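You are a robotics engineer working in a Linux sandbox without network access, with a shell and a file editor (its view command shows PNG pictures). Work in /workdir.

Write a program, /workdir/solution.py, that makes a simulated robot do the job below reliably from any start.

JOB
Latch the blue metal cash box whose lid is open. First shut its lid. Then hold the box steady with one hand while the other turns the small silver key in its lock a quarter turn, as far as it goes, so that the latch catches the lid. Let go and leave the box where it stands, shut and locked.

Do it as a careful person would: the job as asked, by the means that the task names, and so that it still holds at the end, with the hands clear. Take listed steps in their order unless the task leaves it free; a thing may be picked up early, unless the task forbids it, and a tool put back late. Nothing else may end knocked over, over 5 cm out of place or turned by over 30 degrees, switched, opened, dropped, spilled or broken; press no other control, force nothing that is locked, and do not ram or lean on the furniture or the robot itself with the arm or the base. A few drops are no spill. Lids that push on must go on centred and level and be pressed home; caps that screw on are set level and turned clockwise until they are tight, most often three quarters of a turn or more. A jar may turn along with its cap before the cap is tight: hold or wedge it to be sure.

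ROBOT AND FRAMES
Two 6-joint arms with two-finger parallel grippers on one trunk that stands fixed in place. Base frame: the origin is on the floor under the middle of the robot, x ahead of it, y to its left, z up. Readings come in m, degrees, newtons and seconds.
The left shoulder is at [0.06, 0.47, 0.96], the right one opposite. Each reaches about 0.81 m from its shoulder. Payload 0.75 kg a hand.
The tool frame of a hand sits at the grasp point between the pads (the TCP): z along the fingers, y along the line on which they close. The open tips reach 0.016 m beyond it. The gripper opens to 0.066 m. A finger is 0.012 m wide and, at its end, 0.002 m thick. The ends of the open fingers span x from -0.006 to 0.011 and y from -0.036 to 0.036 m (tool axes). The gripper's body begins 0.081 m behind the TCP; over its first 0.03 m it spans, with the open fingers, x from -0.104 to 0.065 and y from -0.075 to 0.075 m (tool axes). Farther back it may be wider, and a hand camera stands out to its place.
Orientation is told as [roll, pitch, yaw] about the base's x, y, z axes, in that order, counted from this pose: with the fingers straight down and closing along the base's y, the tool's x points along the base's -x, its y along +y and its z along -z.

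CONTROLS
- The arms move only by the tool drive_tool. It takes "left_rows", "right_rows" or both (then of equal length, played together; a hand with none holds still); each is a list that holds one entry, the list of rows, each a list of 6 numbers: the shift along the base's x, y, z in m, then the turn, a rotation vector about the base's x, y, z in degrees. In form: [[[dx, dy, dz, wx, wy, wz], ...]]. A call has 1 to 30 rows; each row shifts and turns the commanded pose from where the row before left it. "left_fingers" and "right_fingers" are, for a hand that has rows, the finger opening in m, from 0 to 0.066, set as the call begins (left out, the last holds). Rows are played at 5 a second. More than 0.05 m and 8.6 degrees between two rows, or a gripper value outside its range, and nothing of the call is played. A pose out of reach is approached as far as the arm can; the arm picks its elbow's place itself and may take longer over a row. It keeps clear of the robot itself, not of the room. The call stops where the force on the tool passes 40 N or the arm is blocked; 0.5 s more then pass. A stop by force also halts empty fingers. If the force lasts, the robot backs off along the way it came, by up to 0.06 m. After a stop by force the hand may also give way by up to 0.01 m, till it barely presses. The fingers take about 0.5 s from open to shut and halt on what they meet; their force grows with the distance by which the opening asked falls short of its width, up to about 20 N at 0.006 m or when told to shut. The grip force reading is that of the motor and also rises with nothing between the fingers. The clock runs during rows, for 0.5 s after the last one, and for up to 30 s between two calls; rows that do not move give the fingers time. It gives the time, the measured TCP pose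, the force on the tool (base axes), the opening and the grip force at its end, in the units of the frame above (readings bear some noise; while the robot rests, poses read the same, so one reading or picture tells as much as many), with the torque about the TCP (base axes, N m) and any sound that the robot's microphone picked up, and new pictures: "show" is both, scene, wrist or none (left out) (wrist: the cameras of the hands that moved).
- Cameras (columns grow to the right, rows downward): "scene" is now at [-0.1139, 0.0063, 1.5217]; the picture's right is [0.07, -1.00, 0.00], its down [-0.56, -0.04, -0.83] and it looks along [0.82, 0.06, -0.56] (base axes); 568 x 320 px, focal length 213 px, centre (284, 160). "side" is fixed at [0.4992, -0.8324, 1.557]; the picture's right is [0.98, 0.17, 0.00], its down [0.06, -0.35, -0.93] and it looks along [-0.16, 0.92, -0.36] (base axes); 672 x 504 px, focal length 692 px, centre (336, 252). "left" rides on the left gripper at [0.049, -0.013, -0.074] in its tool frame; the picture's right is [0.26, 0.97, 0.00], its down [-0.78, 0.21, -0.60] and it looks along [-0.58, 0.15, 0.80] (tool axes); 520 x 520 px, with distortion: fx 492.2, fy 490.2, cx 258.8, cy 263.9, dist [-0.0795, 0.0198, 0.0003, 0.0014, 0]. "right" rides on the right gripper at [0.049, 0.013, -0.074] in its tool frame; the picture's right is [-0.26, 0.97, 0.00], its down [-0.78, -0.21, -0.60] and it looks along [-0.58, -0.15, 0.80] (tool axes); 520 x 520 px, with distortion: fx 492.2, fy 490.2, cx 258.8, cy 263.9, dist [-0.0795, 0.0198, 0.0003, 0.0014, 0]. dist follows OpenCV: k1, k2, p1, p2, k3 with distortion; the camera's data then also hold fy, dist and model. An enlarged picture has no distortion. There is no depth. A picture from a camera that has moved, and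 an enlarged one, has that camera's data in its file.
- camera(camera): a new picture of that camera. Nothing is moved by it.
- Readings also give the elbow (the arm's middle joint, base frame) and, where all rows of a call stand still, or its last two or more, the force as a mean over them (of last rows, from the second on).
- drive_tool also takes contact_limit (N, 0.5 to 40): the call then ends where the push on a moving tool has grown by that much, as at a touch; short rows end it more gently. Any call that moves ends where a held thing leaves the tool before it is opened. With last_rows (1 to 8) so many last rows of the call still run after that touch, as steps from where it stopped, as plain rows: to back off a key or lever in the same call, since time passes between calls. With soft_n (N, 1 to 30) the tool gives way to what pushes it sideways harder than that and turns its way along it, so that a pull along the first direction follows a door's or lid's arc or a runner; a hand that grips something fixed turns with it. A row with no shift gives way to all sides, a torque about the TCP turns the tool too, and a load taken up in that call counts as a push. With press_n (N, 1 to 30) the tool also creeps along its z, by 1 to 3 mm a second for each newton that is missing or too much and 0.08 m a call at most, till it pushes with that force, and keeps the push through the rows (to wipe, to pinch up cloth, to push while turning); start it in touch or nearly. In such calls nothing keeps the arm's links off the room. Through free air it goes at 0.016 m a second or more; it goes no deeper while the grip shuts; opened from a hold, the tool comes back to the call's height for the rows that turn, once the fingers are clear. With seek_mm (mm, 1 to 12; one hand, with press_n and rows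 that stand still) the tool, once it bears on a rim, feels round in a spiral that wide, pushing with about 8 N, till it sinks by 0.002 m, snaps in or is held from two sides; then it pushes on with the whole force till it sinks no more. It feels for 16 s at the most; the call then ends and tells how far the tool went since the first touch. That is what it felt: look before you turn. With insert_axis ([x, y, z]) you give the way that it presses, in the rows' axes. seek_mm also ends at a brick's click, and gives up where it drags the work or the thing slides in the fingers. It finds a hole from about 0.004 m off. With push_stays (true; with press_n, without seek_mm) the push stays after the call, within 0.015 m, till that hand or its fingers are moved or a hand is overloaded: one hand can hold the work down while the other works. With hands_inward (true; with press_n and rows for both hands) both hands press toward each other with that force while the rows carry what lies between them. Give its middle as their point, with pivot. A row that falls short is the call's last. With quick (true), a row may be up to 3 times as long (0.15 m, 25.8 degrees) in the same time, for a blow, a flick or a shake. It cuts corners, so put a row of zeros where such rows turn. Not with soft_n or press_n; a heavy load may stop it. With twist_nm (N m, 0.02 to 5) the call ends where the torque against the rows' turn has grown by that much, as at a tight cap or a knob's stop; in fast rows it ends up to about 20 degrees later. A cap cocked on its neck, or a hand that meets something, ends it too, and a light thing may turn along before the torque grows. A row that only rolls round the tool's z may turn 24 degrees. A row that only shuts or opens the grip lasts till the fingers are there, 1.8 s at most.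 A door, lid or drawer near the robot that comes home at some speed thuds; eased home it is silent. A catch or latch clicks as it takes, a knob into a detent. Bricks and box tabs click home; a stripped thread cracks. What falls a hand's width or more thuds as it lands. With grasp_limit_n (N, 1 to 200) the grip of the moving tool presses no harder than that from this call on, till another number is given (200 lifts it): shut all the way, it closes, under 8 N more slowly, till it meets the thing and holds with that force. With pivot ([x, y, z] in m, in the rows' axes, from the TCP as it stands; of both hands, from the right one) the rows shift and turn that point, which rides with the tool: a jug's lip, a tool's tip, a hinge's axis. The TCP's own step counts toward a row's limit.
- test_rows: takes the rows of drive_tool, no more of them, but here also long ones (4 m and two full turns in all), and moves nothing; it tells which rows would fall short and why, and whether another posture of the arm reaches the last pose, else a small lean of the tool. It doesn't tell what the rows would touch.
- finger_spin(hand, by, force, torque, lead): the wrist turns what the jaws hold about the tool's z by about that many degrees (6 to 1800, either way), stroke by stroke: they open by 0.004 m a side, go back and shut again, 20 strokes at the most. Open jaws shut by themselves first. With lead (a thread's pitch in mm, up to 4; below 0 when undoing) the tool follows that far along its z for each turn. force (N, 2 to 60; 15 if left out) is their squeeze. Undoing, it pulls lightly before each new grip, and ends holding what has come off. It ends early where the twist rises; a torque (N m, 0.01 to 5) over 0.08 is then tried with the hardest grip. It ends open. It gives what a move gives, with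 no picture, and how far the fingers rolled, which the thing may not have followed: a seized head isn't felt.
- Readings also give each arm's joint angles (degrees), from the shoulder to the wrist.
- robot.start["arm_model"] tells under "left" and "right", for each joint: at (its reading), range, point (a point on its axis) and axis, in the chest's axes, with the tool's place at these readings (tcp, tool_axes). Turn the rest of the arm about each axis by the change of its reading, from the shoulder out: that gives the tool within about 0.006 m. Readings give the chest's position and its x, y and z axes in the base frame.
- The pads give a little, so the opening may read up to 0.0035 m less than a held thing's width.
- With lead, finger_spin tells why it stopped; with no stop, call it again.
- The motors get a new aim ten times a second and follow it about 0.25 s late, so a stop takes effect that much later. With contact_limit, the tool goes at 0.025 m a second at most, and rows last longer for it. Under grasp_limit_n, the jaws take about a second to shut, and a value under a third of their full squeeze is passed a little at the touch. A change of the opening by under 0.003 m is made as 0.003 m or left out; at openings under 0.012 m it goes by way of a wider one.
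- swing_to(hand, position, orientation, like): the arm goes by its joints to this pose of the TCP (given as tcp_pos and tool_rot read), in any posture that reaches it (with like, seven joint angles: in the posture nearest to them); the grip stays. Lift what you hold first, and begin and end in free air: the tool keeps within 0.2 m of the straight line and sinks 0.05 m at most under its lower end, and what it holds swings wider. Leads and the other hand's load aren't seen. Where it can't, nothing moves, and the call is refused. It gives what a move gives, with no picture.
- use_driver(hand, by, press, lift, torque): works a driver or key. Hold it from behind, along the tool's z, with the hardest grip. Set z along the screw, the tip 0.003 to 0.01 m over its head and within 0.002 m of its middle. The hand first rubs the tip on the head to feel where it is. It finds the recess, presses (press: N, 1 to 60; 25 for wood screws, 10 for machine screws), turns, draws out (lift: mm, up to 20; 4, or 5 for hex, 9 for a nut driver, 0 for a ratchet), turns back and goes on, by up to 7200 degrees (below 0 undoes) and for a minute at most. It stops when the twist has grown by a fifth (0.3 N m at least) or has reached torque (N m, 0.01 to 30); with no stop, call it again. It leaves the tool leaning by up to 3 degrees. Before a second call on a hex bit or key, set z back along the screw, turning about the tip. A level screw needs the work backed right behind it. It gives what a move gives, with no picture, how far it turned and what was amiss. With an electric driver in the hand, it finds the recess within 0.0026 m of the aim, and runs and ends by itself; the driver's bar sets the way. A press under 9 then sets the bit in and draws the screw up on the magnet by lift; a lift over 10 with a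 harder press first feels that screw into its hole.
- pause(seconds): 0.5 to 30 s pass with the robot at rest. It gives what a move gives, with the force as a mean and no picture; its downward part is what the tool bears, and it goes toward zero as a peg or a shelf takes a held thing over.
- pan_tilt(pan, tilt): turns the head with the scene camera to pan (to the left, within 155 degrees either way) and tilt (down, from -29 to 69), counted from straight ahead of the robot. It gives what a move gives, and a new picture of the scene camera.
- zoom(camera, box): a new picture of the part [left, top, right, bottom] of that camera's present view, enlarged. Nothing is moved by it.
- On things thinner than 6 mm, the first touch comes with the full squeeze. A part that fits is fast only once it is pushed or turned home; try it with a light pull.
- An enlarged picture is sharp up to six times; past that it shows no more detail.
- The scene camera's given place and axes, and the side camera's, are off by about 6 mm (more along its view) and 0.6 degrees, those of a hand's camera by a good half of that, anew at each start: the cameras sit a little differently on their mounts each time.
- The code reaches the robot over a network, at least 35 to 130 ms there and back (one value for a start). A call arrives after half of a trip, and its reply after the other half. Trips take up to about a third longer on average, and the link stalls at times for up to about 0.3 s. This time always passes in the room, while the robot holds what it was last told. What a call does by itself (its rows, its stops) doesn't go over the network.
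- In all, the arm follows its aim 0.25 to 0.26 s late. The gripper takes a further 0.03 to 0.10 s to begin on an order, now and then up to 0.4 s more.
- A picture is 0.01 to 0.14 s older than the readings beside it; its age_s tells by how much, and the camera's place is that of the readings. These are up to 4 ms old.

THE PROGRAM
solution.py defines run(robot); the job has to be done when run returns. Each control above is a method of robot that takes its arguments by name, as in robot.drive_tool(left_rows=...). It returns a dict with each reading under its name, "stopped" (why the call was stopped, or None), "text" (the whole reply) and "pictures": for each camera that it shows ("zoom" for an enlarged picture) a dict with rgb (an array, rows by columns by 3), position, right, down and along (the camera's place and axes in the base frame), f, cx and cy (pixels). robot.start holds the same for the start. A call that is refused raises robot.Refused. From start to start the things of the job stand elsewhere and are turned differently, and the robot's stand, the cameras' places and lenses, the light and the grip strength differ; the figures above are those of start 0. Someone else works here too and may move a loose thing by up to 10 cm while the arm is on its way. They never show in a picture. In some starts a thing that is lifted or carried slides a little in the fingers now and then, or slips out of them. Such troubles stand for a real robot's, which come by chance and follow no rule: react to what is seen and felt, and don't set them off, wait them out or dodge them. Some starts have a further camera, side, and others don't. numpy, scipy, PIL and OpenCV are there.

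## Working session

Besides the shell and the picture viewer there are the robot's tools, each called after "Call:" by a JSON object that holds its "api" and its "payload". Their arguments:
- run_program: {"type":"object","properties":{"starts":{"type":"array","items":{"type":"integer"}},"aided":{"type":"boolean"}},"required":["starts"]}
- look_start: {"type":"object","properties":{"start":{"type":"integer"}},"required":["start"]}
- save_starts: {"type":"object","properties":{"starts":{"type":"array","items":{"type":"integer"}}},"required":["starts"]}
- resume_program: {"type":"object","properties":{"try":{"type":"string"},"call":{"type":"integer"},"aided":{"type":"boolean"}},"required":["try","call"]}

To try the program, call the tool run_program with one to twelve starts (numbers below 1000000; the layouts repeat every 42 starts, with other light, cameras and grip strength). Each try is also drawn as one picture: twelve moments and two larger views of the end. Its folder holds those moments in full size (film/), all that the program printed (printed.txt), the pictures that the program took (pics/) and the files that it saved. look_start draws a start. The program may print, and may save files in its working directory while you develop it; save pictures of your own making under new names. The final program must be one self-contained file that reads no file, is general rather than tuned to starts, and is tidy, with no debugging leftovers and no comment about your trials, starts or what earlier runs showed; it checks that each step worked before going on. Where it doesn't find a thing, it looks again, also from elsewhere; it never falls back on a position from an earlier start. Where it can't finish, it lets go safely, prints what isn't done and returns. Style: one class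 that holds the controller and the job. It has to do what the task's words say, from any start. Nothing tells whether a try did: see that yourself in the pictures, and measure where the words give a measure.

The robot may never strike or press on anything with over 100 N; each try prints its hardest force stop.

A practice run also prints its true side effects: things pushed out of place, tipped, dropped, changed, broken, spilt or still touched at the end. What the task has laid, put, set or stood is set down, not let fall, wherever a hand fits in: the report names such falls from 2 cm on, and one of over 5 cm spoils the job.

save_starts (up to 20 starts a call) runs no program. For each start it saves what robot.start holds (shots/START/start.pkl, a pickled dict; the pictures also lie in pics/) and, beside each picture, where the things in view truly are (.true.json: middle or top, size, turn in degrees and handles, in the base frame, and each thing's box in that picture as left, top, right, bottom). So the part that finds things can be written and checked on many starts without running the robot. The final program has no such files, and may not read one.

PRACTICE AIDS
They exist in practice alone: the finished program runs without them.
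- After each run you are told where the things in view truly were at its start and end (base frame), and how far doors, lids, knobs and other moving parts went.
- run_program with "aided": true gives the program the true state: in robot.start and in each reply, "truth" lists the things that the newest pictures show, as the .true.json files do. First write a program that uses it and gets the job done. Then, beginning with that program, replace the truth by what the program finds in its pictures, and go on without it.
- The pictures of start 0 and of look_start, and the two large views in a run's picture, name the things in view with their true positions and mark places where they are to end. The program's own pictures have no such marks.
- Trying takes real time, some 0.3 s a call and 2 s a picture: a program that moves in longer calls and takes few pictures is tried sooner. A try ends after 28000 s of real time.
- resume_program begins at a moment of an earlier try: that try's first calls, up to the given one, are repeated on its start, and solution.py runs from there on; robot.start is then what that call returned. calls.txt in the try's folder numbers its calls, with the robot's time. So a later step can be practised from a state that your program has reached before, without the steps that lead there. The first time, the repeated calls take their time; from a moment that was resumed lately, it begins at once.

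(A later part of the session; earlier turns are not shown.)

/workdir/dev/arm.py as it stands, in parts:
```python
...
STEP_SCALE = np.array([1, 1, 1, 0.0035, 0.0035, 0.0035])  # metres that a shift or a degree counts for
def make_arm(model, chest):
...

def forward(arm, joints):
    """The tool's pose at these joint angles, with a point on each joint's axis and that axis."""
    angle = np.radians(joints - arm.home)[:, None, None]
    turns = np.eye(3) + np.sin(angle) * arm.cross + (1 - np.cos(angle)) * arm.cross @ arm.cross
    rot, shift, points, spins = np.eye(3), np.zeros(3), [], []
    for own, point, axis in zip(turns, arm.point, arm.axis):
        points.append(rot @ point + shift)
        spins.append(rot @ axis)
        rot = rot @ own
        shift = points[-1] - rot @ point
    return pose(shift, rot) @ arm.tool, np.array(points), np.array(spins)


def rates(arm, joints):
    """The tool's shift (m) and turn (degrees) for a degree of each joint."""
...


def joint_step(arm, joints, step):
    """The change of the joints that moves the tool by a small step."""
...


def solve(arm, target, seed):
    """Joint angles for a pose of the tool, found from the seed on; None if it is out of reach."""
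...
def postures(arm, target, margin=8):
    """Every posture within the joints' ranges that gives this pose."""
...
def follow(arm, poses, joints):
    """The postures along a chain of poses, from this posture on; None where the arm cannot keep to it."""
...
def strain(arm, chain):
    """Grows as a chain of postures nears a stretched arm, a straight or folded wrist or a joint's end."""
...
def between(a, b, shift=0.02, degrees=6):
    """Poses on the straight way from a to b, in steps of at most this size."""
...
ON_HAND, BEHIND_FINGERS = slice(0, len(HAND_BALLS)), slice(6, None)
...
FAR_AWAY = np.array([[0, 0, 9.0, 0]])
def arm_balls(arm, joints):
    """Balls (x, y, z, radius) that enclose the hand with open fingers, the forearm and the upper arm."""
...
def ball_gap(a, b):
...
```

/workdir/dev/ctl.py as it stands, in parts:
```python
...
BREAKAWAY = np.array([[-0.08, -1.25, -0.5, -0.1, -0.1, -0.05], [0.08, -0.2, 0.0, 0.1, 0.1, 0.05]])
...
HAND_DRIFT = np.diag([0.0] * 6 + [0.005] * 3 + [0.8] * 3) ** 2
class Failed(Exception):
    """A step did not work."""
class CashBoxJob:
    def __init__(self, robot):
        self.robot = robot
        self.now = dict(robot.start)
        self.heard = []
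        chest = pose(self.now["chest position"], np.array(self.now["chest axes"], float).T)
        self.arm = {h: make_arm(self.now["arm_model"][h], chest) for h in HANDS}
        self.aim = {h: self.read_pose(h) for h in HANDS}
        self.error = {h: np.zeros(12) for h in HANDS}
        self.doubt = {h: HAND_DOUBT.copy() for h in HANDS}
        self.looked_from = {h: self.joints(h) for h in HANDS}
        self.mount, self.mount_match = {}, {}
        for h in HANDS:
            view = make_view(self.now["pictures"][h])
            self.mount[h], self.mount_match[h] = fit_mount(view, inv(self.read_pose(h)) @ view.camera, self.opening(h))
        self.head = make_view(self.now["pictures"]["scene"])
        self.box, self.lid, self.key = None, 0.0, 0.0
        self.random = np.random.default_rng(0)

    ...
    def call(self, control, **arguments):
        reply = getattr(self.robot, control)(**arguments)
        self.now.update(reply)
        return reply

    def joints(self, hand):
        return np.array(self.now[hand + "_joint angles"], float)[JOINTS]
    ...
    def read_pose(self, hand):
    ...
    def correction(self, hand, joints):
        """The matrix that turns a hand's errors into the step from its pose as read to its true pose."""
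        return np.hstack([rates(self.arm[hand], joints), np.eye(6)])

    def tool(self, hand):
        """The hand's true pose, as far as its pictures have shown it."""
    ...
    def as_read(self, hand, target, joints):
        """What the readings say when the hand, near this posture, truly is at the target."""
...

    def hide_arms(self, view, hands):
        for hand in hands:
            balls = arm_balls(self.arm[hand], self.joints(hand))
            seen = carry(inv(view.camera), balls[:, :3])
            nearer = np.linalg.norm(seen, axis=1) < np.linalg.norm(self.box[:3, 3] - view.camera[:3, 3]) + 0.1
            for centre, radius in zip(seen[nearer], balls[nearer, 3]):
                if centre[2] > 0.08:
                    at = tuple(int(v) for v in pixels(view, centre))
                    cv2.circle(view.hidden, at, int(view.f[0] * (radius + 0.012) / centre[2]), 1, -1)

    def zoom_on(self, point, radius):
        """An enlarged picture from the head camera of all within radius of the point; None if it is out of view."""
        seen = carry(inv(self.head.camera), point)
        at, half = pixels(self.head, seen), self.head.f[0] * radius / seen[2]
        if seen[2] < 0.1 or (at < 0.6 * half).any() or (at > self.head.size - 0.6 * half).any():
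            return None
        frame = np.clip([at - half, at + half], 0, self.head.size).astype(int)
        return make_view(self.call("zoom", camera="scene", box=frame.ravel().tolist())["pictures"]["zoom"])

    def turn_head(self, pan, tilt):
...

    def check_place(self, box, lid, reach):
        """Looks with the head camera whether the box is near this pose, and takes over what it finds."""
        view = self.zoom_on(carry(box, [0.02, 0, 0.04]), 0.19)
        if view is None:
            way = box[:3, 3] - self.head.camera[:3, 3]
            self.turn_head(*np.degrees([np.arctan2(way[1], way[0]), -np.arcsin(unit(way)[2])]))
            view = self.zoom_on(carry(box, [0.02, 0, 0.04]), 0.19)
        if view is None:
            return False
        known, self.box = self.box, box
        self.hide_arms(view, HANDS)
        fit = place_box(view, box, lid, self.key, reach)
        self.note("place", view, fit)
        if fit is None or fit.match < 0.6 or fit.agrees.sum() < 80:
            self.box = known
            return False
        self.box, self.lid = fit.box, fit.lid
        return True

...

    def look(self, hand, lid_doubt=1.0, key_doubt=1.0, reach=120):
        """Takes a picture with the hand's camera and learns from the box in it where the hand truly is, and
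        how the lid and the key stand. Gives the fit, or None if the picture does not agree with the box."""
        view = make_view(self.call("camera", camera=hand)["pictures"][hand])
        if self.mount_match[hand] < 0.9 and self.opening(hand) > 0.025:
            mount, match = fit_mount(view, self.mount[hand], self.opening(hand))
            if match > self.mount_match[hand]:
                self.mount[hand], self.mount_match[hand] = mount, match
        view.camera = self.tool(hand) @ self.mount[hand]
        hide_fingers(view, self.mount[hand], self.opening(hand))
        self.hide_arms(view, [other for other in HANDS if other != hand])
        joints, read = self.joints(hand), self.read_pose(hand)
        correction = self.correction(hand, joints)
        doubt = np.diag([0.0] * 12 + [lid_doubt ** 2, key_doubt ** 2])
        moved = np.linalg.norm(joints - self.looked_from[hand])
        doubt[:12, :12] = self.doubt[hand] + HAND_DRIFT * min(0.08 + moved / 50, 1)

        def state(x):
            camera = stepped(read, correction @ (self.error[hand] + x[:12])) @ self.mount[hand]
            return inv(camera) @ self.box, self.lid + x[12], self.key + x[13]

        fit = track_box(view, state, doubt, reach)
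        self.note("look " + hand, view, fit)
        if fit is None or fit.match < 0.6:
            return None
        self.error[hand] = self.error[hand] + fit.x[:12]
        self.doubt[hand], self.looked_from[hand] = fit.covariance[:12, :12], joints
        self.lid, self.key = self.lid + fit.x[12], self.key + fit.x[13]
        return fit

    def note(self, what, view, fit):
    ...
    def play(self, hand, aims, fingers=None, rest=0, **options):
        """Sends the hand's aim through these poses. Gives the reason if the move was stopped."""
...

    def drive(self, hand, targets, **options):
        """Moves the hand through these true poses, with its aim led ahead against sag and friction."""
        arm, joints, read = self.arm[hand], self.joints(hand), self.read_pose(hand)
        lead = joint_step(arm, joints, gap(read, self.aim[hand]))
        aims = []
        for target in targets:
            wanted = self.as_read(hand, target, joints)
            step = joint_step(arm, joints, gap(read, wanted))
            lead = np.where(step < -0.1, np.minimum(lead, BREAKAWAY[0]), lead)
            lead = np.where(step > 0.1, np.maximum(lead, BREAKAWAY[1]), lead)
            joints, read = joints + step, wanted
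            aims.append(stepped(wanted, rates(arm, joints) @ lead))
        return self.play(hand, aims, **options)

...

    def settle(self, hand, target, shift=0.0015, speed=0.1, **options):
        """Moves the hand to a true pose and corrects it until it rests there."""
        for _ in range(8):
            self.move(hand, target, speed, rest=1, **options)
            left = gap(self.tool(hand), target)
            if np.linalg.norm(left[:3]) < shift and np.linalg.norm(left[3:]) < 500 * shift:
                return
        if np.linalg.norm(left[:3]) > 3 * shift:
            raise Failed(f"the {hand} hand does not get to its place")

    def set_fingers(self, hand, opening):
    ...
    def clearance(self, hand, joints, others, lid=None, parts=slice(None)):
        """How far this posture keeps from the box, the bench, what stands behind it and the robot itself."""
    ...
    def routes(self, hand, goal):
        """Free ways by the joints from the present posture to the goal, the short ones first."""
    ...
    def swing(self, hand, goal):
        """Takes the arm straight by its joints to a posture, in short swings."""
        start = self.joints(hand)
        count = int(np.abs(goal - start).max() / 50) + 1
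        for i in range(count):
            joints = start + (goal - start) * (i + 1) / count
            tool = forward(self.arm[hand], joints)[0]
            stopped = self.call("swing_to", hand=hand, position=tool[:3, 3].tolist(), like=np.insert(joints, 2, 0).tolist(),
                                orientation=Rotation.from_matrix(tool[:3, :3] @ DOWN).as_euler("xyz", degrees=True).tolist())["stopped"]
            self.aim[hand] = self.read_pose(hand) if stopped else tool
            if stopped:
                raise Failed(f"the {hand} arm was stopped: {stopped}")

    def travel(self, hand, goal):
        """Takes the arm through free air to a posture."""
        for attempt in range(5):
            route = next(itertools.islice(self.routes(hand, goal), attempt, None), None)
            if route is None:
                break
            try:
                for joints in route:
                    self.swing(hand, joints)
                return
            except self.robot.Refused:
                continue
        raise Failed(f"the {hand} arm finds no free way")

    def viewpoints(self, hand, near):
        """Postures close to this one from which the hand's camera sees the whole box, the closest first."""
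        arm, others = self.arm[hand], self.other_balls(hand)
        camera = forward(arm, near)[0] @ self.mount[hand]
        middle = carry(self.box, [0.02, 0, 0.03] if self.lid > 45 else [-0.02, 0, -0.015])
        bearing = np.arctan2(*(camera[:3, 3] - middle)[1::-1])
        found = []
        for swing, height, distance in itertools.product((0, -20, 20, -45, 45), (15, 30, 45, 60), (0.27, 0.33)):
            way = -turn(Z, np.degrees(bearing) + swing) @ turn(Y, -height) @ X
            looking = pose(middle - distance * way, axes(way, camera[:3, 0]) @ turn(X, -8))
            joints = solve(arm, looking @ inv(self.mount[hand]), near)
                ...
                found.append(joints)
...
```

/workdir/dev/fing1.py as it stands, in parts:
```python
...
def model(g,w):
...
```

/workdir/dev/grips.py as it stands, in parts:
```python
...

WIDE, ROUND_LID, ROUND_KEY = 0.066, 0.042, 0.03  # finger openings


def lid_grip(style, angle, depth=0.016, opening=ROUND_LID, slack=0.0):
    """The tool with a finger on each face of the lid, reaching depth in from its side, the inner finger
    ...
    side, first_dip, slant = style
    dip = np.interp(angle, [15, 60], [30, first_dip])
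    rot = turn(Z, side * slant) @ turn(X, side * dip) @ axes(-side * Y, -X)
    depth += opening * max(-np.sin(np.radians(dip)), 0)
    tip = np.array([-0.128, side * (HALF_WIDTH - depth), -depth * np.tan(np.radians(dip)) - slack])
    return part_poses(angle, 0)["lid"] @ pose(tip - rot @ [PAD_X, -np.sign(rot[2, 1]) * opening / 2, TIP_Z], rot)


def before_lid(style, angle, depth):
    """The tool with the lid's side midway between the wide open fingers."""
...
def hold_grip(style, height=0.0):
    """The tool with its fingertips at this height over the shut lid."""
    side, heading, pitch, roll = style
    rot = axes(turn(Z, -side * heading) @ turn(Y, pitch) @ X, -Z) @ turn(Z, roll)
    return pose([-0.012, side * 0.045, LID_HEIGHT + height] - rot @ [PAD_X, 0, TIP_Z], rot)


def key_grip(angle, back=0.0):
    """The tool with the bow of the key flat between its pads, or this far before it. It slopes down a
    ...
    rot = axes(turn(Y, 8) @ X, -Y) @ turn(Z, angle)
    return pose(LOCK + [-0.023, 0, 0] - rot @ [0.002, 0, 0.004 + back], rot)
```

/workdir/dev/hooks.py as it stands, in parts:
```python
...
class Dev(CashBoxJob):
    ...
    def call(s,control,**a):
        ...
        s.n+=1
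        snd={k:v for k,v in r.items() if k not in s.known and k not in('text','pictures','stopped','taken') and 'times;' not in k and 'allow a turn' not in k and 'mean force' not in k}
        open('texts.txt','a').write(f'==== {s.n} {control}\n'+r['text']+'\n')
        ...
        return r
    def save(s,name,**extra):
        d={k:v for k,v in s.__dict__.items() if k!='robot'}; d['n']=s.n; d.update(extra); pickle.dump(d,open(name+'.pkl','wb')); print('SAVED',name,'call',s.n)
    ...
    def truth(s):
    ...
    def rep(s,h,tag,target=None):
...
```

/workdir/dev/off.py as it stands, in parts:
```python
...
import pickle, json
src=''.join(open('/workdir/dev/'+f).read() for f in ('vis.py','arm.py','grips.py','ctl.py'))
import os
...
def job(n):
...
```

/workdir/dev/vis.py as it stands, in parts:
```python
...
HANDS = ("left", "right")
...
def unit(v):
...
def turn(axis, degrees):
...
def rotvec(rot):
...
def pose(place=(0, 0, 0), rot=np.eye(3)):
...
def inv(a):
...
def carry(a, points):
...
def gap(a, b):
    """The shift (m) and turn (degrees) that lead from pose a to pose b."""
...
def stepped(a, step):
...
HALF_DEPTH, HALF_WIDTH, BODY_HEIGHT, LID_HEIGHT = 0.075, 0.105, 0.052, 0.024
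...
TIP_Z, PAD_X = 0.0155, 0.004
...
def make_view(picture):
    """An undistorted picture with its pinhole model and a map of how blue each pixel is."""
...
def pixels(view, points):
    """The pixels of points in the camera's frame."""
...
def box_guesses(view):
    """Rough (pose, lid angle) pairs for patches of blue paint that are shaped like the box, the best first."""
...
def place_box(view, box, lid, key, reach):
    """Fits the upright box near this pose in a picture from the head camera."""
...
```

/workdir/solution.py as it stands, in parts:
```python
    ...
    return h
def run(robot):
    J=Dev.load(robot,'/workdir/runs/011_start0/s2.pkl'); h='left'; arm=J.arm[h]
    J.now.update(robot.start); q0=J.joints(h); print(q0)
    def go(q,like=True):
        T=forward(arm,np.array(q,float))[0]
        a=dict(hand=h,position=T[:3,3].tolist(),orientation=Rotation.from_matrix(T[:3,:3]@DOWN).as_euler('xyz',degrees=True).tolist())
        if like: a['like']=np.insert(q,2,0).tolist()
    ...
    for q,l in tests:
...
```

```bash
cd /workdir/dev && python - <<'EOF'
s=open('grips.py').read()
s=s.replace("dip = np.interp(angle, [15, 60], [30, first_dip])","dip = np.interp(angle, [20, 70, 100], [30, max(first_dip, 0), first_dip])")
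s=s.replace("tip = np.array([-0.128, side * (HALF_WIDTH - depth), -depth * np.tan(np.radians(dip)) - slack])","tip = np.array([-0.128, side * (HALF_WIDTH - depth), min(-depth * np.tan(np.radians(dip)), 0.02) - slack])")
s=s.replace("""    side, heading, pitch, roll = style
""","""    side, spot, heading, pitch, roll = style
""").replace("pose([-0.012, side * 0.045, LID_HEIGHT + height]","pose([spot[0], side * spot[1], LID_HEIGHT + height]")
s=s.replace('''def key_grip(angle, back=0.0):''','''def key_grip(angle, back=0.0, up=0.0):''').replace("LOCK + [-0.023, 0, 0]","LOCK + [-0.023, 0, up]")
s=s.replace("# finger openings\n","# finger openings\nHOLD_SPOTS = ((-0.012, 0.045), (-0.028, 0.06), (-0.042, 0.072))  # on the lid, ever nearer to its corner\n")
open('grips.py','w').write(s)

s=open('arm.py').read()
s=s.replace('''def forward(arm, joints):''','''def corrected(arm, offsets, shift):
    """The arm whose joints stand this much beyond their readings and which is shifted as a whole."""
    return SimpleNamespace(**{**vars(arm), "home": arm.home - offsets, "point": arm.point + shift,
                              "tool": pose(shift) @ arm.tool})


def forward(arm, joints):''')
open('arm.py','w').write(s)

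s=open('ctl.py').read()
s=s.replace('''        self.heard = []
''','')
s=s.replace('''        self.arm = {h: make_arm(self.now["arm_model"][h], chest) for h in HANDS}
''','''        self.model = {h: make_arm(self.now["arm_model"][h], chest) for h in HANDS}
        self.arm = dict(self.model)
        self.home = {h: self.joints(h) for h in HANDS}
        self.way_out = {h: [] for h in HANDS}
''')
s=s.replace('''        self.doubt[hand], self.looked_from[hand] = fit.covariance[:12, :12], joints
''','''        self.doubt[hand], self.looked_from[hand] = fit.covariance[:12, :12], joints
        self.arm[hand] = corrected(self.model[hand], self.error[hand][:6], self.error[hand][6:9])
''')
s=s.replace("tool = forward(self.arm[hand], joints)[0]\n            stopped","tool = forward(self.model[hand], joints)[0]\n            stopped")
s=s.replace("return np.hstack([rates(self.arm[hand], joints), np.eye(6)])","return np.hstack([rates(self.model[hand], joints), np.eye(6)])")
s=s.replace("arm, joints, read = self.arm[hand], self.joints(hand), self.read_pose(hand)\n        lead","arm, joints, read = self.model[hand], self.joints(hand), self.read_pose(hand)\n        lead")
i=s.index('    def hide_arms'); j=s.index('    def zoom_on')
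s=s[:i]+'''    def hide_arms(self, view, hands, box):
        """Marks the pixels in which these arms may cover a box at this pose."""
        for hand in hands:
            balls = arm_balls(self.arm[hand], self.joints(hand))
            seen = carry(inv(view.camera), balls[:, :3])
            nearer = np.linalg.norm(seen, axis=1) < np.linalg.norm(box[:3, 3] - view.camera[:3, 3]) + 0.1
            for centre, radius in zip(seen[nearer], balls[nearer, 3]):
                if centre[2] > 0.08:
                    at = tuple(int(v) for v in pixels(view, centre))
                    cv2.circle(view.hidden, at, int(view.f[0] * (radius + 0.012) / centre[2]), 1, -1)

'''+s[j:]
s=s.replace("self.hide_arms(view, [other for other in HANDS if other != hand])","self.hide_arms(view, [other for other in HANDS if other != hand], self.box)")
i=s.index('    def check_place'); j=s.index('    def look(')
s=s[:i]+'''    def inspect(self, box, lid):
        """The fit of a box near this pose in an enlarged picture from the head camera; None if there is none."""
        view = self.zoom_on(carry(box, [0.02, 0, 0.04]), 0.19)
        if view is None:
            way = box[:3, 3] - self.head.camera[:3, 3]
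            self.turn_head(*np.degrees([np.arctan2(way[1], way[0]), -np.arcsin(unit(way)[2])]))
            view = self.zoom_on(carry(box, [0.02, 0, 0.04]), 0.19)
        if view is None:
            return None
        self.hide_arms(view, HANDS, box)
        fit = place_box(view, box, lid, self.key, 40)
        self.note("place", view, fit)
        return fit if fit and fit.match > 0.6 and fit.agrees.sum() > 80 else None

    def search(self):
        """The fit of the box anywhere in the head camera's present view; None if it is not seen."""
        self.head = make_view(self.call("camera", camera="scene")["pictures"]["scene"])
        rough = filter(None, [place_box(self.head, box, lid, self.key, 12) for box, lid in box_guesses(self.head)])
        fits = (self.inspect(fit.box, fit.lid) for fit in sorted(rough, key=lambda fit: -fit.match)[:3])
        return next(filter(None, fits), None)

    def find_box(self):
        """Finds the box and its lid with the head camera, turning the head where they are not seen."""
        for direction in (None, (0, 40), (35, 40), (-35, 40), (0, 20), (0, 60), (70, 35), (-70, 35)):
            if direction:
                self.turn_head(*direction)
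            fit = self.search()
            if fit:
                self.box, self.lid = fit.box, fit.lid
                for hand in HANDS:
                    self.doubt[hand] = self.doubt[hand] + 2 * HAND_DRIFT
                return
        raise Failed("the cash box is not to be seen")

    def watch_box(self):
        """Checks with the head camera that nobody has moved the box."""
        fit = self.inspect(self.box, self.lid) or self.search()
        if fit and np.linalg.norm(gap(self.box, fit.box) * STEP_SCALE) > 0.025:
            self.box, self.lid = fit.box, fit.lid
            raise Failed("the box has been moved")

'''+s[j:]
i=s.index('    def travel('); j=s.index('    def viewpoints')
s=s[:i]+'''    def travel(self, hand, goal):
        """Takes the arm through free air to a posture. Tells whether there was a way."""
        for attempt in range(5):
            route = next(itertools.islice(self.routes(hand, goal), attempt, None), None)
            if route is None:
                break
            try:
                for joints in route:
                    self.swing(hand, joints)
                return True
            except self.robot.Refused:
                continue
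        return False

'''+s[j:]
open('ctl.py','w').write(s)
EOF
cat > job.py <<'EOF'

    # ------------------------------------------------------------ planning

    def plan(self, hand, path, cost=0.0, style=None):
        """The ways for this arm to keep to a path of (pose in the box frame, lid angle) pairs."""
        arm, poses = self.arm[hand], [self.box @ place for place, _ in path]
        for first in postures(arm, poses[0]):
            chain = follow(arm, poses, first)
            if chain is None:
                continue
            room = min(self.clearance(hand, joints, FAR_AWAY, lid, BEHIND_FINGERS) for joints, (_, lid) in zip(chain, path))
            if room > 0.003:
                effort = strain(arm, chain) + 400 * max(0.02 - room, 0) + np.abs(first - self.joints(hand)).max() / 40
                yield SimpleNamespace(hand=hand, style=style, entry=poses[0], chain=chain, cost=cost + effort)

    def plan_lid(self):
        """The easiest way to bring the lid down."""
        plans = []
        for hand, side in zip(HANDS, (1, -1)):
            for style in itertools.product([side], (-45, -35, -25, -12, 0, 15), (-15, 0, 12, 25)):
                path = [(before_lid(style, self.lid, -0.06), self.lid)]
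                path += [(lid_grip(style, angle), angle) for angle in np.linspace(self.lid, 6, 11)]
                plans += self.plan(hand, path, (abs(style[1]) + abs(style[2] - 6)) / 6, style)
        if not plans:
            raise Failed("the lid is out of reach")
        return min(plans, key=lambda plan: plan.cost)

    def plan_locking(self):
        """The easiest pair of ways for one hand to hold the box and the other to turn the key."""
        pairs = []
        for holder, turner, side in zip(HANDS, HANDS[::-1], (1, -1)):
            path = [(key_grip(self.key, *away), 0) for away in ((0.07, 0.04), (0.05, 0), (0.02, 0))]
            path += [(key_grip(angle), 0) for angle in np.linspace(self.key, 110, 5)]
            for turning in self.plan(turner, path):
                taken = np.vstack([arm_balls(self.arm[turner], joints) for joints in turning.chain])
                for style in itertools.product([side], HOLD_SPOTS, (45, 60, 75, 90, 105), (25, 35, 45, 60), (0, 180)):
                    path = [(hold_grip(style, height), 0) for height in (0.06, 0.03, 0)]
                    for holding in self.plan(holder, path, (60 - style[3]) / 5 + 4 * HOLD_SPOTS.index(style[1]), style):
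                        room = min(ball_gap(arm_balls(self.arm[holder], joints), taken) for joints in holding.chain)
                        if room > 0.02:
                            pairs.append((holding.cost + turning.cost + 300 * max(0.07 - room, 0), holding, turning))
        if not pairs:
            raise Failed("the hands cannot reach the lid and the key together")
        return min(pairs, key=lambda pair: pair[0])[1:]

    # ------------------------------------------------------------ the job

    def approach(self, plan):
        """Brings a hand to the start of its way, by a place from which it has seen the whole box."""
        hand = plan.hand
        self.set_fingers(hand, WIDE)
        for joints in self.viewpoints(hand, plan.chain[0])[:5]:
            if self.travel(hand, joints):
                self.watch_box()
                if self.look(hand, lid_doubt=3):
                    break
        else:
            raise Failed(f"the {hand} hand gets no view of the box")
        entry = solve(self.arm[hand], plan.entry, plan.chain[0])
        if entry is None or not self.travel(hand, entry):
            raise Failed(f"the {hand} hand finds no free way to the box")

    def close_in(self, hand, target, shift=0.0025, speed=0.06):
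        """Moves the hand to a pose in the box frame, and corrects it by what its camera sees there."""
        for _ in range(4):
            self.settle(hand, self.box @ target, shift, speed)
            before = self.tool(hand)
            if not self.look(hand):
                raise Failed(f"the {hand} hand has lost sight of the box")
            if np.linalg.norm(gap(before, self.tool(hand))[:3]) < 2 * shift:
                return
        raise Failed(f"the {hand} hand does not come to rest at the box")

    def back_out(self, hand):
        """Opens the fingers as far as need be and takes the hand away from the box."""
        while self.way_out[hand]:
            opening, shift, speed = self.way_out[hand].pop(0)
            if opening:
                self.set_fingers(hand, opening)
            self.move(hand, pose(self.box[:3, :3] @ shift) @ self.tool(hand), speed)

    def shut_lid(self):
        """Takes the lid between the open fingers from its side, leads it down and lets it slide home."""
        if self.lid < 25:
            return
        plan = self.plan_lid()
        hand, style, side = plan.hand, plan.style, plan.style[0]
        self.approach(plan)
        self.way_out[hand] = [(None, [0, side * 0.03, 0], 0.015), (None, [0, side * 0.05, 0.03], 0.06)]
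        self.close_in(hand, before_lid(style, self.lid, -0.025), 0.003)
        self.settle(hand, self.box @ before_lid(style, self.lid, 0.016), 0.003, 0.04)
        self.set_fingers(hand, ROUND_LID)
        angle = self.lid - 5
        for goal, opening in ((75, ROUND_LID), (45, ROUND_LID), (25, 0.06), (12, 0.06)):
            if goal < angle:
                way = [self.box @ lid_grip(style, a, opening=opening) for a in np.arange(angle - 2, goal - 1, -2)]
                self.lead(hand, way, fingers=opening)
                self.lid = angle = goal
                if goal < 60:
                    self.look(hand, lid_doubt=6)
        self.settle(hand, self.box @ lid_grip(style, 8, opening=0.06), 0.003, 0.02)
        self.back_out(hand)
        self.lid = 0.0
        if not self.look(hand, lid_doubt=4):
            self.find_box()
        if self.lid > 25:
            raise Failed("the lid is still open")

    def hold_box(self, plan):
        """Sets the shut fingers on the lid and leaves them pressing on it."""
        hand = plan.hand
        self.set_fingers(hand, 0.0)
        self.way_out[hand] = [(None, [0, 0, 0.09], 0.05)]
        self.settle(hand, self.box @ hold_grip(plan.style, 0.015), 0.004, 0.05)
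        for _ in range(4):
            before = self.tool(hand)
            self.lead(hand, [], rest=8, press_n=8, insert_axis=[0, 0, -1], push_stays=True)
            if np.linalg.norm(gap(before, self.tool(hand))[:3]) < 0.002:
                break
        if not self.holds_box(hand):
            raise Failed("the hand does not come to bear on the lid")

    def holds_box(self, hand):
        tip = carry(inv(self.box) @ self.tool(hand), [PAD_X, 0, TIP_Z])
        on_lid = abs(tip[0]) < HALF_DEPTH and abs(tip[1]) < HALF_WIDTH and abs(tip[2] - LID_HEIGHT) < 0.02
        return on_lid and hand + "_still pressing with" in self.last

    def turn_key(self, hand):
        """Pinches the bow of the key and rolls the wrist until the key's stop pries the fingers apart."""
        self.set_fingers(hand, ROUND_KEY)
        self.way_out[hand] = [(ROUND_KEY, [-0.035, 0, 0.005], 0.03), (None, [-0.03, 0, 0.04], 0.06)]
        self.close_in(hand, key_grip(self.key, 0.022), 0.002, 0.04)
        self.settle(hand, self.box @ key_grip(self.key), 0.0025, 0.02)
        self.lead(hand, [], fingers=0.0, rest=4)
        if not 0.002 < self.opening(hand) < 0.008:
            raise Failed("the fingers have not caught the key")
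        angle, narrowest = self.key, self.opening(hand)
        while angle < 115:
            steps = [4.0] * max(int((80 - angle) / 4), 1)
            before = self.read_pose(hand)
            rolls = [self.aim[hand] @ pose(rot=turn(Z, roll)) for roll in np.cumsum(steps)]
            if self.play(hand, rolls, rest=1):
                raise Failed("the hand was stopped while it turned the key")
            angle += rotvec(before[:3, :3].T @ self.read_pose(hand)[:3, :3])[2]
            narrowest = min(narrowest, self.opening(hand))
            self.note_turn(hand, angle)
            if narrowest < 0.0015:
                raise Failed("the key has slipped out of the fingers")
            if angle > 85 and self.opening(hand) > narrowest + 0.0007:
                return
        raise Failed("the key does not come to a stop")

    def lock(self):
        """Holds the box down with one hand and turns the key with the other."""
        holding, turning = self.plan_locking()
        self.approach(turning)
        self.approach(holding)
        self.way_out[turning.hand] = [(None, [-0.02, 0, 0.04], 0.06)]
        self.look(turning.hand, lid_doubt=3, key_doubt=5)
        self.hold_box(holding)
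        self.close_in(turning.hand, key_grip(self.key, 0.05), 0.003)
        if self.lid > 3:
            raise Failed("the lid does not shut fully")
        self.turn_key(turning.hand)
        self.key = 90.0
        held = self.holds_box(holding.hand)
        self.set_fingers(turning.hand, ROUND_KEY)
        self.look(turning.hand, key_doubt=10)
        self.move(turning.hand, pose(self.box[:3, :3] @ [-0.035, 0, 0.005]) @ self.tool(turning.hand), 0.03)
        self.way_out[turning.hand].pop(0)
        self.look(turning.hand, key_doubt=10)
        self.back_out(turning.hand)
        self.back_out(holding.hand)

    def let_go(self):
        """Takes both hands away from the box and back to where they began."""
        for hand in sorted(HANDS, key=lambda hand: -len(self.way_out[hand])):
            self.back_out(hand)
        for hand in sorted(HANDS, key=lambda hand: -self.tool(hand)[2, 3]):
            if np.abs(self.joints(hand) - self.home[hand]).max() > 5:
                self.travel(hand, self.home[hand])

    def run(self):
        self.find_box()
        self.shut_lid()
        self.lock()
        self.let_go()
EOF
python - <<'EOF'
s=open('ctl.py').read()
s=s.replace('''        reply = getattr(self.robot, control)(**arguments)
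        self.now.update(reply)
''','''        reply = getattr(self.robot, control)(**arguments)
        self.now.update(reply)
        if "clock" in reply:
            self.last = reply
''').replace('''        self.now = dict(robot.start)
''','''        self.now, self.last = dict(robot.start), robot.start
''')
i=s.index('    def drive('); j=s.index('    def settle(')
s=s[:i]+'''    def lead(self, hand, targets, **options):
        """Moves the hand through these true poses, with its aim led ahead against sag and friction."""
        arm, joints, read = self.model[hand], self.joints(hand), self.read_pose(hand)
        lead = joint_step(arm, joints, gap(read, self.aim[hand]))
        aims = []
        for target in targets:
            wanted = self.as_read(hand, target, joints)
            step = joint_step(arm, joints, gap(read, wanted))
            lead = np.where(step < -0.1, np.minimum(lead, BREAKAWAY[0]), lead)
            lead = np.where(step > 0.1, np.maximum(lead, BREAKAWAY[1]), lead)
            joints, read = joints + step, wanted
            aims.append(stepped(wanted, rates(arm, joints) @ lead))
        stopped = self.play(hand, aims, **options)
        if stopped:
            raise Failed(f"the {hand} hand was stopped: {stopped}")

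    def move(self, hand, target, speed=0.1, **options):
        """Moves the hand straight to a true pose (speed in m a second)."""
        self.lead(hand, between(self.tool(hand), target, speed / 5), **options)

'''+s[j:]
open('ctl.py','w').write(s)
s=open('hooks.py').read()
s=s.replace("and 'mean force' not in k}","and 'mean force' not in k and 'still pressing' not in k}")
s=s.replace("""    def save(s""","""    def note_turn(s,h,angle): print('   turn %.1f'%angle,'w',s.opening(h),'M',s.now[h+'_moment'],s.truth().get('key'))
    def settle(s,h,target,*a,**k):
        n=s.n
        try: super().settle(h,target,*a,**k)
        finally: s.rep(h,f'settle({s.n-n})',target)
    def lead(s,h,targets,**k):
        j0,r0,a0=s.joints(h),s.read_pose(h),s.aim[h]
        try: super().lead(h,targets,**k)
        finally:
            arm=s.model[h]; j=s.joints(h)
            pickle.dump(dict(n=s.n,h=h,j0=j0,j1=j,lead0=joint_step(arm,j0,gap(r0,a0)),lead1=joint_step(arm,j,gap(s.read_pose(h),s.aim[h])),rows=len(targets),err=gap(targets[-1],s.tool(h)) if targets else None,opts=list(k),F=s.now[h+'_wrist_force']),open('moves.pkl','ab'))
            if 'fingers' in k and targets: s.rep(h,'arc',targets[-1])
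            if 'press_n' in k: s.rep(h,'press')
    def approach(s,p):
        print('PLAN',p.hand,p.style,round(p.cost),p.chain[0].round(),p.chain[-1].round()); super().approach(p); s.rep(p.hand,'entry',p.entry)
    def save(s""")
s+='''
def run(robot):
    J=Dev(robot)
    try: J.run()
    finally: print('END',J.n,J.now['clock'],J.truth())
'''
open('hooks.py','w').write(s)
EOF
cat > build.sh <<'EOF'
cd /workdir/dev && cat vis.py arm.py grips.py ctl.py job.py hooks.py $@ > ../solution.py
EOF
cat > t11.py <<'EOF'
exec(open('off.py').read())
import time,sys
for n in (0,2,3,4,5,6,8,15,19,23,25,26,27,28,31,32,37):
    J=job(n); t=time.time()
    p=J.plan_lid(); t1=time.time()-t
    out=f'{n:2d} {J.box[:2,3]} {rotvec(J.box[:3,:3])[2]:4.0f} '
    out+=f'{p.hand[0]} {p.style} {p.cost:.0f} {p.chain[0].round()} {p.chain[-1].round()} V{len(J.viewpoints(p.hand,p.chain[0]))}'
    J.lid=0; t=time.time(); a,b=J.plan_locking(); 
    out+=f' | hold {a.hand[0]} {a.style} {a.cost:.0f} {a.chain[0].round()} {a.chain[-1].round()} V{len(J.viewpoints(a.hand,a.chain[0]))} key {b.cost:.0f} V{len(J.viewpoints(b.hand,b.chain[0]))}'
    print(out,f'{t1:.1f} {time.time()-t:.1f}')
EOF
python t11.py; sh build.sh
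```

```text
 0 [0.46  0.107]    0 l (1, -12, 0) 5 [-1. 23. 78. 89. 79. 93.] [ 15.   7. 103.  64.  71.  -5.] V18 | hold r (-1, (-0.012, 0.045), 75, 35, 0) 7 [ 47.  30.  52.  30.  51. -37.] [ 47.  30.  64.  36.  41. -46.] V13 key 10 V24 0.5 1.2
 2 [ 0.578 -0.002]  -45 r (-1, 15, -15) 14 [ 13.  17. 105. 134.  65.  51.] [39. 19. 87. 56. 26. 31.] V10 | hold r (-1, (-0.012, 0.045), 105, 35, 0) 7 [ 37.  27.  57.  26.  46. -33.] [ 37.  27.  68.  33.  36. -41.] V13 key 8 V18 0.2 0.6
 3 [0.41  0.134]    0 r (-1, -12, 0) 5 [29. 26. 75. 95. 49. 94.] [47. 23. 80. 61. 46. 19.] V15 | hold r (-1, (-0.012, 0.045), 75, 35, 0) 7 [ 53.  27.  57.  25.  46. -31.] [ 53.  27.  68.  31.  36. -39.] V13 key 28 V23 0.5 0.6
 4 [ 0.51  -0.145]    0 r (-1, -25, 12) 8 [ -2.  24.  66.  72.  71. 104.] [  9.   8. 101.  64.  65.  -1.] V16 | hold l (1, (-0.028, 0.06), 75, 25, 180) 14 [ 45.  35.  51.  44.  41. 130.] [ 45.  36.  62.  55.  34. 116.] V19 key 8 V3 0.3 0.6
 5 [ 0.549 -0.15 ]    0 r (-1, -45, 12) 11 [  4.  18.  73.  65.  46. 109.] [ 8. 15. 91. 62. 68.  1.] V21 | hold l (1, (-0.042, 0.072), 75, 25, 180) 25 [ 42.  39.  44.  44.  45. 131.] [ 42.  39.  56.  54.  38. 117.] V17 key 8 V2 0.2 0.4
 6 [ 0.515 -0.065]  -45 r (-1, 15, -15) 15 [  5.   6. 122. 129.  74.  51.] [ 37.   3. 109.  70.  24.  16.] V11 | hold r (-1, (-0.012, 0.045), 105, 60, 0) 1 [ 39.  24.  50.  11.  78. -21.] [ 39.  22.  65.  11.  65. -24.] V17 key 8 V28 0.2 0.7
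 8 [0.46  0.141]    0 l (1, -12, 12) 6 [ -4.  25.  67.  76.  85. 101.] [ 12.  -1. 112.  65.  63.  -2.] V15 | hold r (-1, (-0.012, 0.045), 75, 25, 0) 10 [ 48.  32.  56.  41.  38. -47.] [ 48.  32.  66.  53.  31. -61.] V13 key 9 V25 0.4 0.5
15 [ 0.557 -0.15 ]    0 r (-1, -45, 12) 15 [  4.  20.  71.  64.  46. 110.] [ 8. 16. 89. 62. 69.  2.] V19 | hold l (1, (-0.042, 0.072), 60, 25, 0) 25 [ 47.  36.  48.  22.  34. -24.] [ 47.  36.  60.  32.  23. -35.] V9 key 8 V2 0.2 0.5
19 [ 0.612 -0.039]  -45 r (-1, 0, -15) 7 [ 14.  12. 110. 147.  53.  44.] [33. 20. 85. 60. 31. 25.] V14 | hold r (-1, (-0.012, 0.045), 105, 35, 0) 7 [ 31.  29.  53.  31.  50. -38.] [ 31.  29.  65.  37.  41. -48.] V13 key 12 V13 0.3 0.7
23 [0.46 0.15]    0 l (1, -12, 12) 6 [ -5.  25.  67.  76.  86. 101.] [ 10.  -1. 112.  65.  64.  -3.] V14 | hold r (-1, (-0.012, 0.045), 75, 25, 0) 10 [ 49.  34.  52.  40.  39. -45.] [ 49.  34.  63.  51.  31. -59.] V13 key 9 V26 0.4 0.5
25 [ 0.535 -0.05 ]    0 r (-1, -35, 0) 10 [ 12.  22.  76.  86.  43. 100.] [19. 23. 79. 62. 70.  4.] V21 | hold l (1, (-0.012, 0.045), 75, 25, 0) 10 [ 35.  31.  57.  53.  47. -61.] [ 35.  31.  67.  62.  41. -74.] V11 key 6 V15 0.4 1.4
26 [ 0.56  -0.109]    0 r (-1, -45, 12) 19 [  9.  22.  68.  61.  42. 115.] [13. 18. 86. 62. 64.  5.] V20 | hold l (1, (-0.042, 0.072), 75, 25, 0) 17 [ 38.  35.  50.  48.  47. -55.] [ 38.  35.  61.  58.  40. -68.] V9 key 6 V18 0.3 0.6
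27 [0.46  0.159]    0 l (1, -12, 12) 6 [ -6.  25.  67.  76.  87. 101.] [  8.  -1. 112.  64.  65.  -4.] V14 | hold r (-1, (-0.012, 0.045), 75, 25, 180) 10 [ 49.  35.  52.  40.  38. 135.] [ 49.  35.  63.  52.  30. 121.] V18 key 9 V26 0.4 0.4
28 [0.51  0.145]    0 l (1, -25, 12) 8 [ -2.  24.  66.  72.  71. 104.] [  9.   8. 101.  64.  65.  -1.] V16 | hold r (-1, (-0.028, 0.06), 75, 25, 180) 14 [ 45.  35.  51.  44.  41. 130.] [ 45.  36.  62.  55.  34. 116.] V19 key 8 V27 0.4 0.4
31 [ 0.645 -0.076]  -45 r (-1, 0, -15) 7 [  8.  16. 104. 140.  55.  51.] [26. 22. 82. 61. 37. 22.] V14 | hold r (-1, (-0.012, 0.045), 105, 35, 180) 8 [ 25.  31.  51.  35.  53. 135.] [ 25.  31.  64.  42.  44. 126.] V22 key 19 V12 0.3 0.7
32 [0.485 0.   ]    0 l (1, -25, 0) 8 [16. 21. 80. 91. 50. 95.] [28. 19. 86. 64. 62.  5.] V20 | hold l (1, (-0.012, 0.045), 75, 45, 0) 4 [ 37.  23.  58.  29.  64. -43.] [ 37.  22.  71.  33.  54. -50.] V18 key 6 V14 0.6 1.8
37 [0.507 0.15 ]    0 l (1, -25, 12) 8 [ -3.  23.  67.  72.  71. 104.] [  9.   7. 102.  64.  66.  -2.] V16 | hold r (-1, (-0.028, 0.06), 75, 25, 180) 14 [ 45.  35.  50.  43.  41. 131.] [ 45.  36.  61.  55.  34. 117.] V18 key 8 V27 0.3 0.4
```

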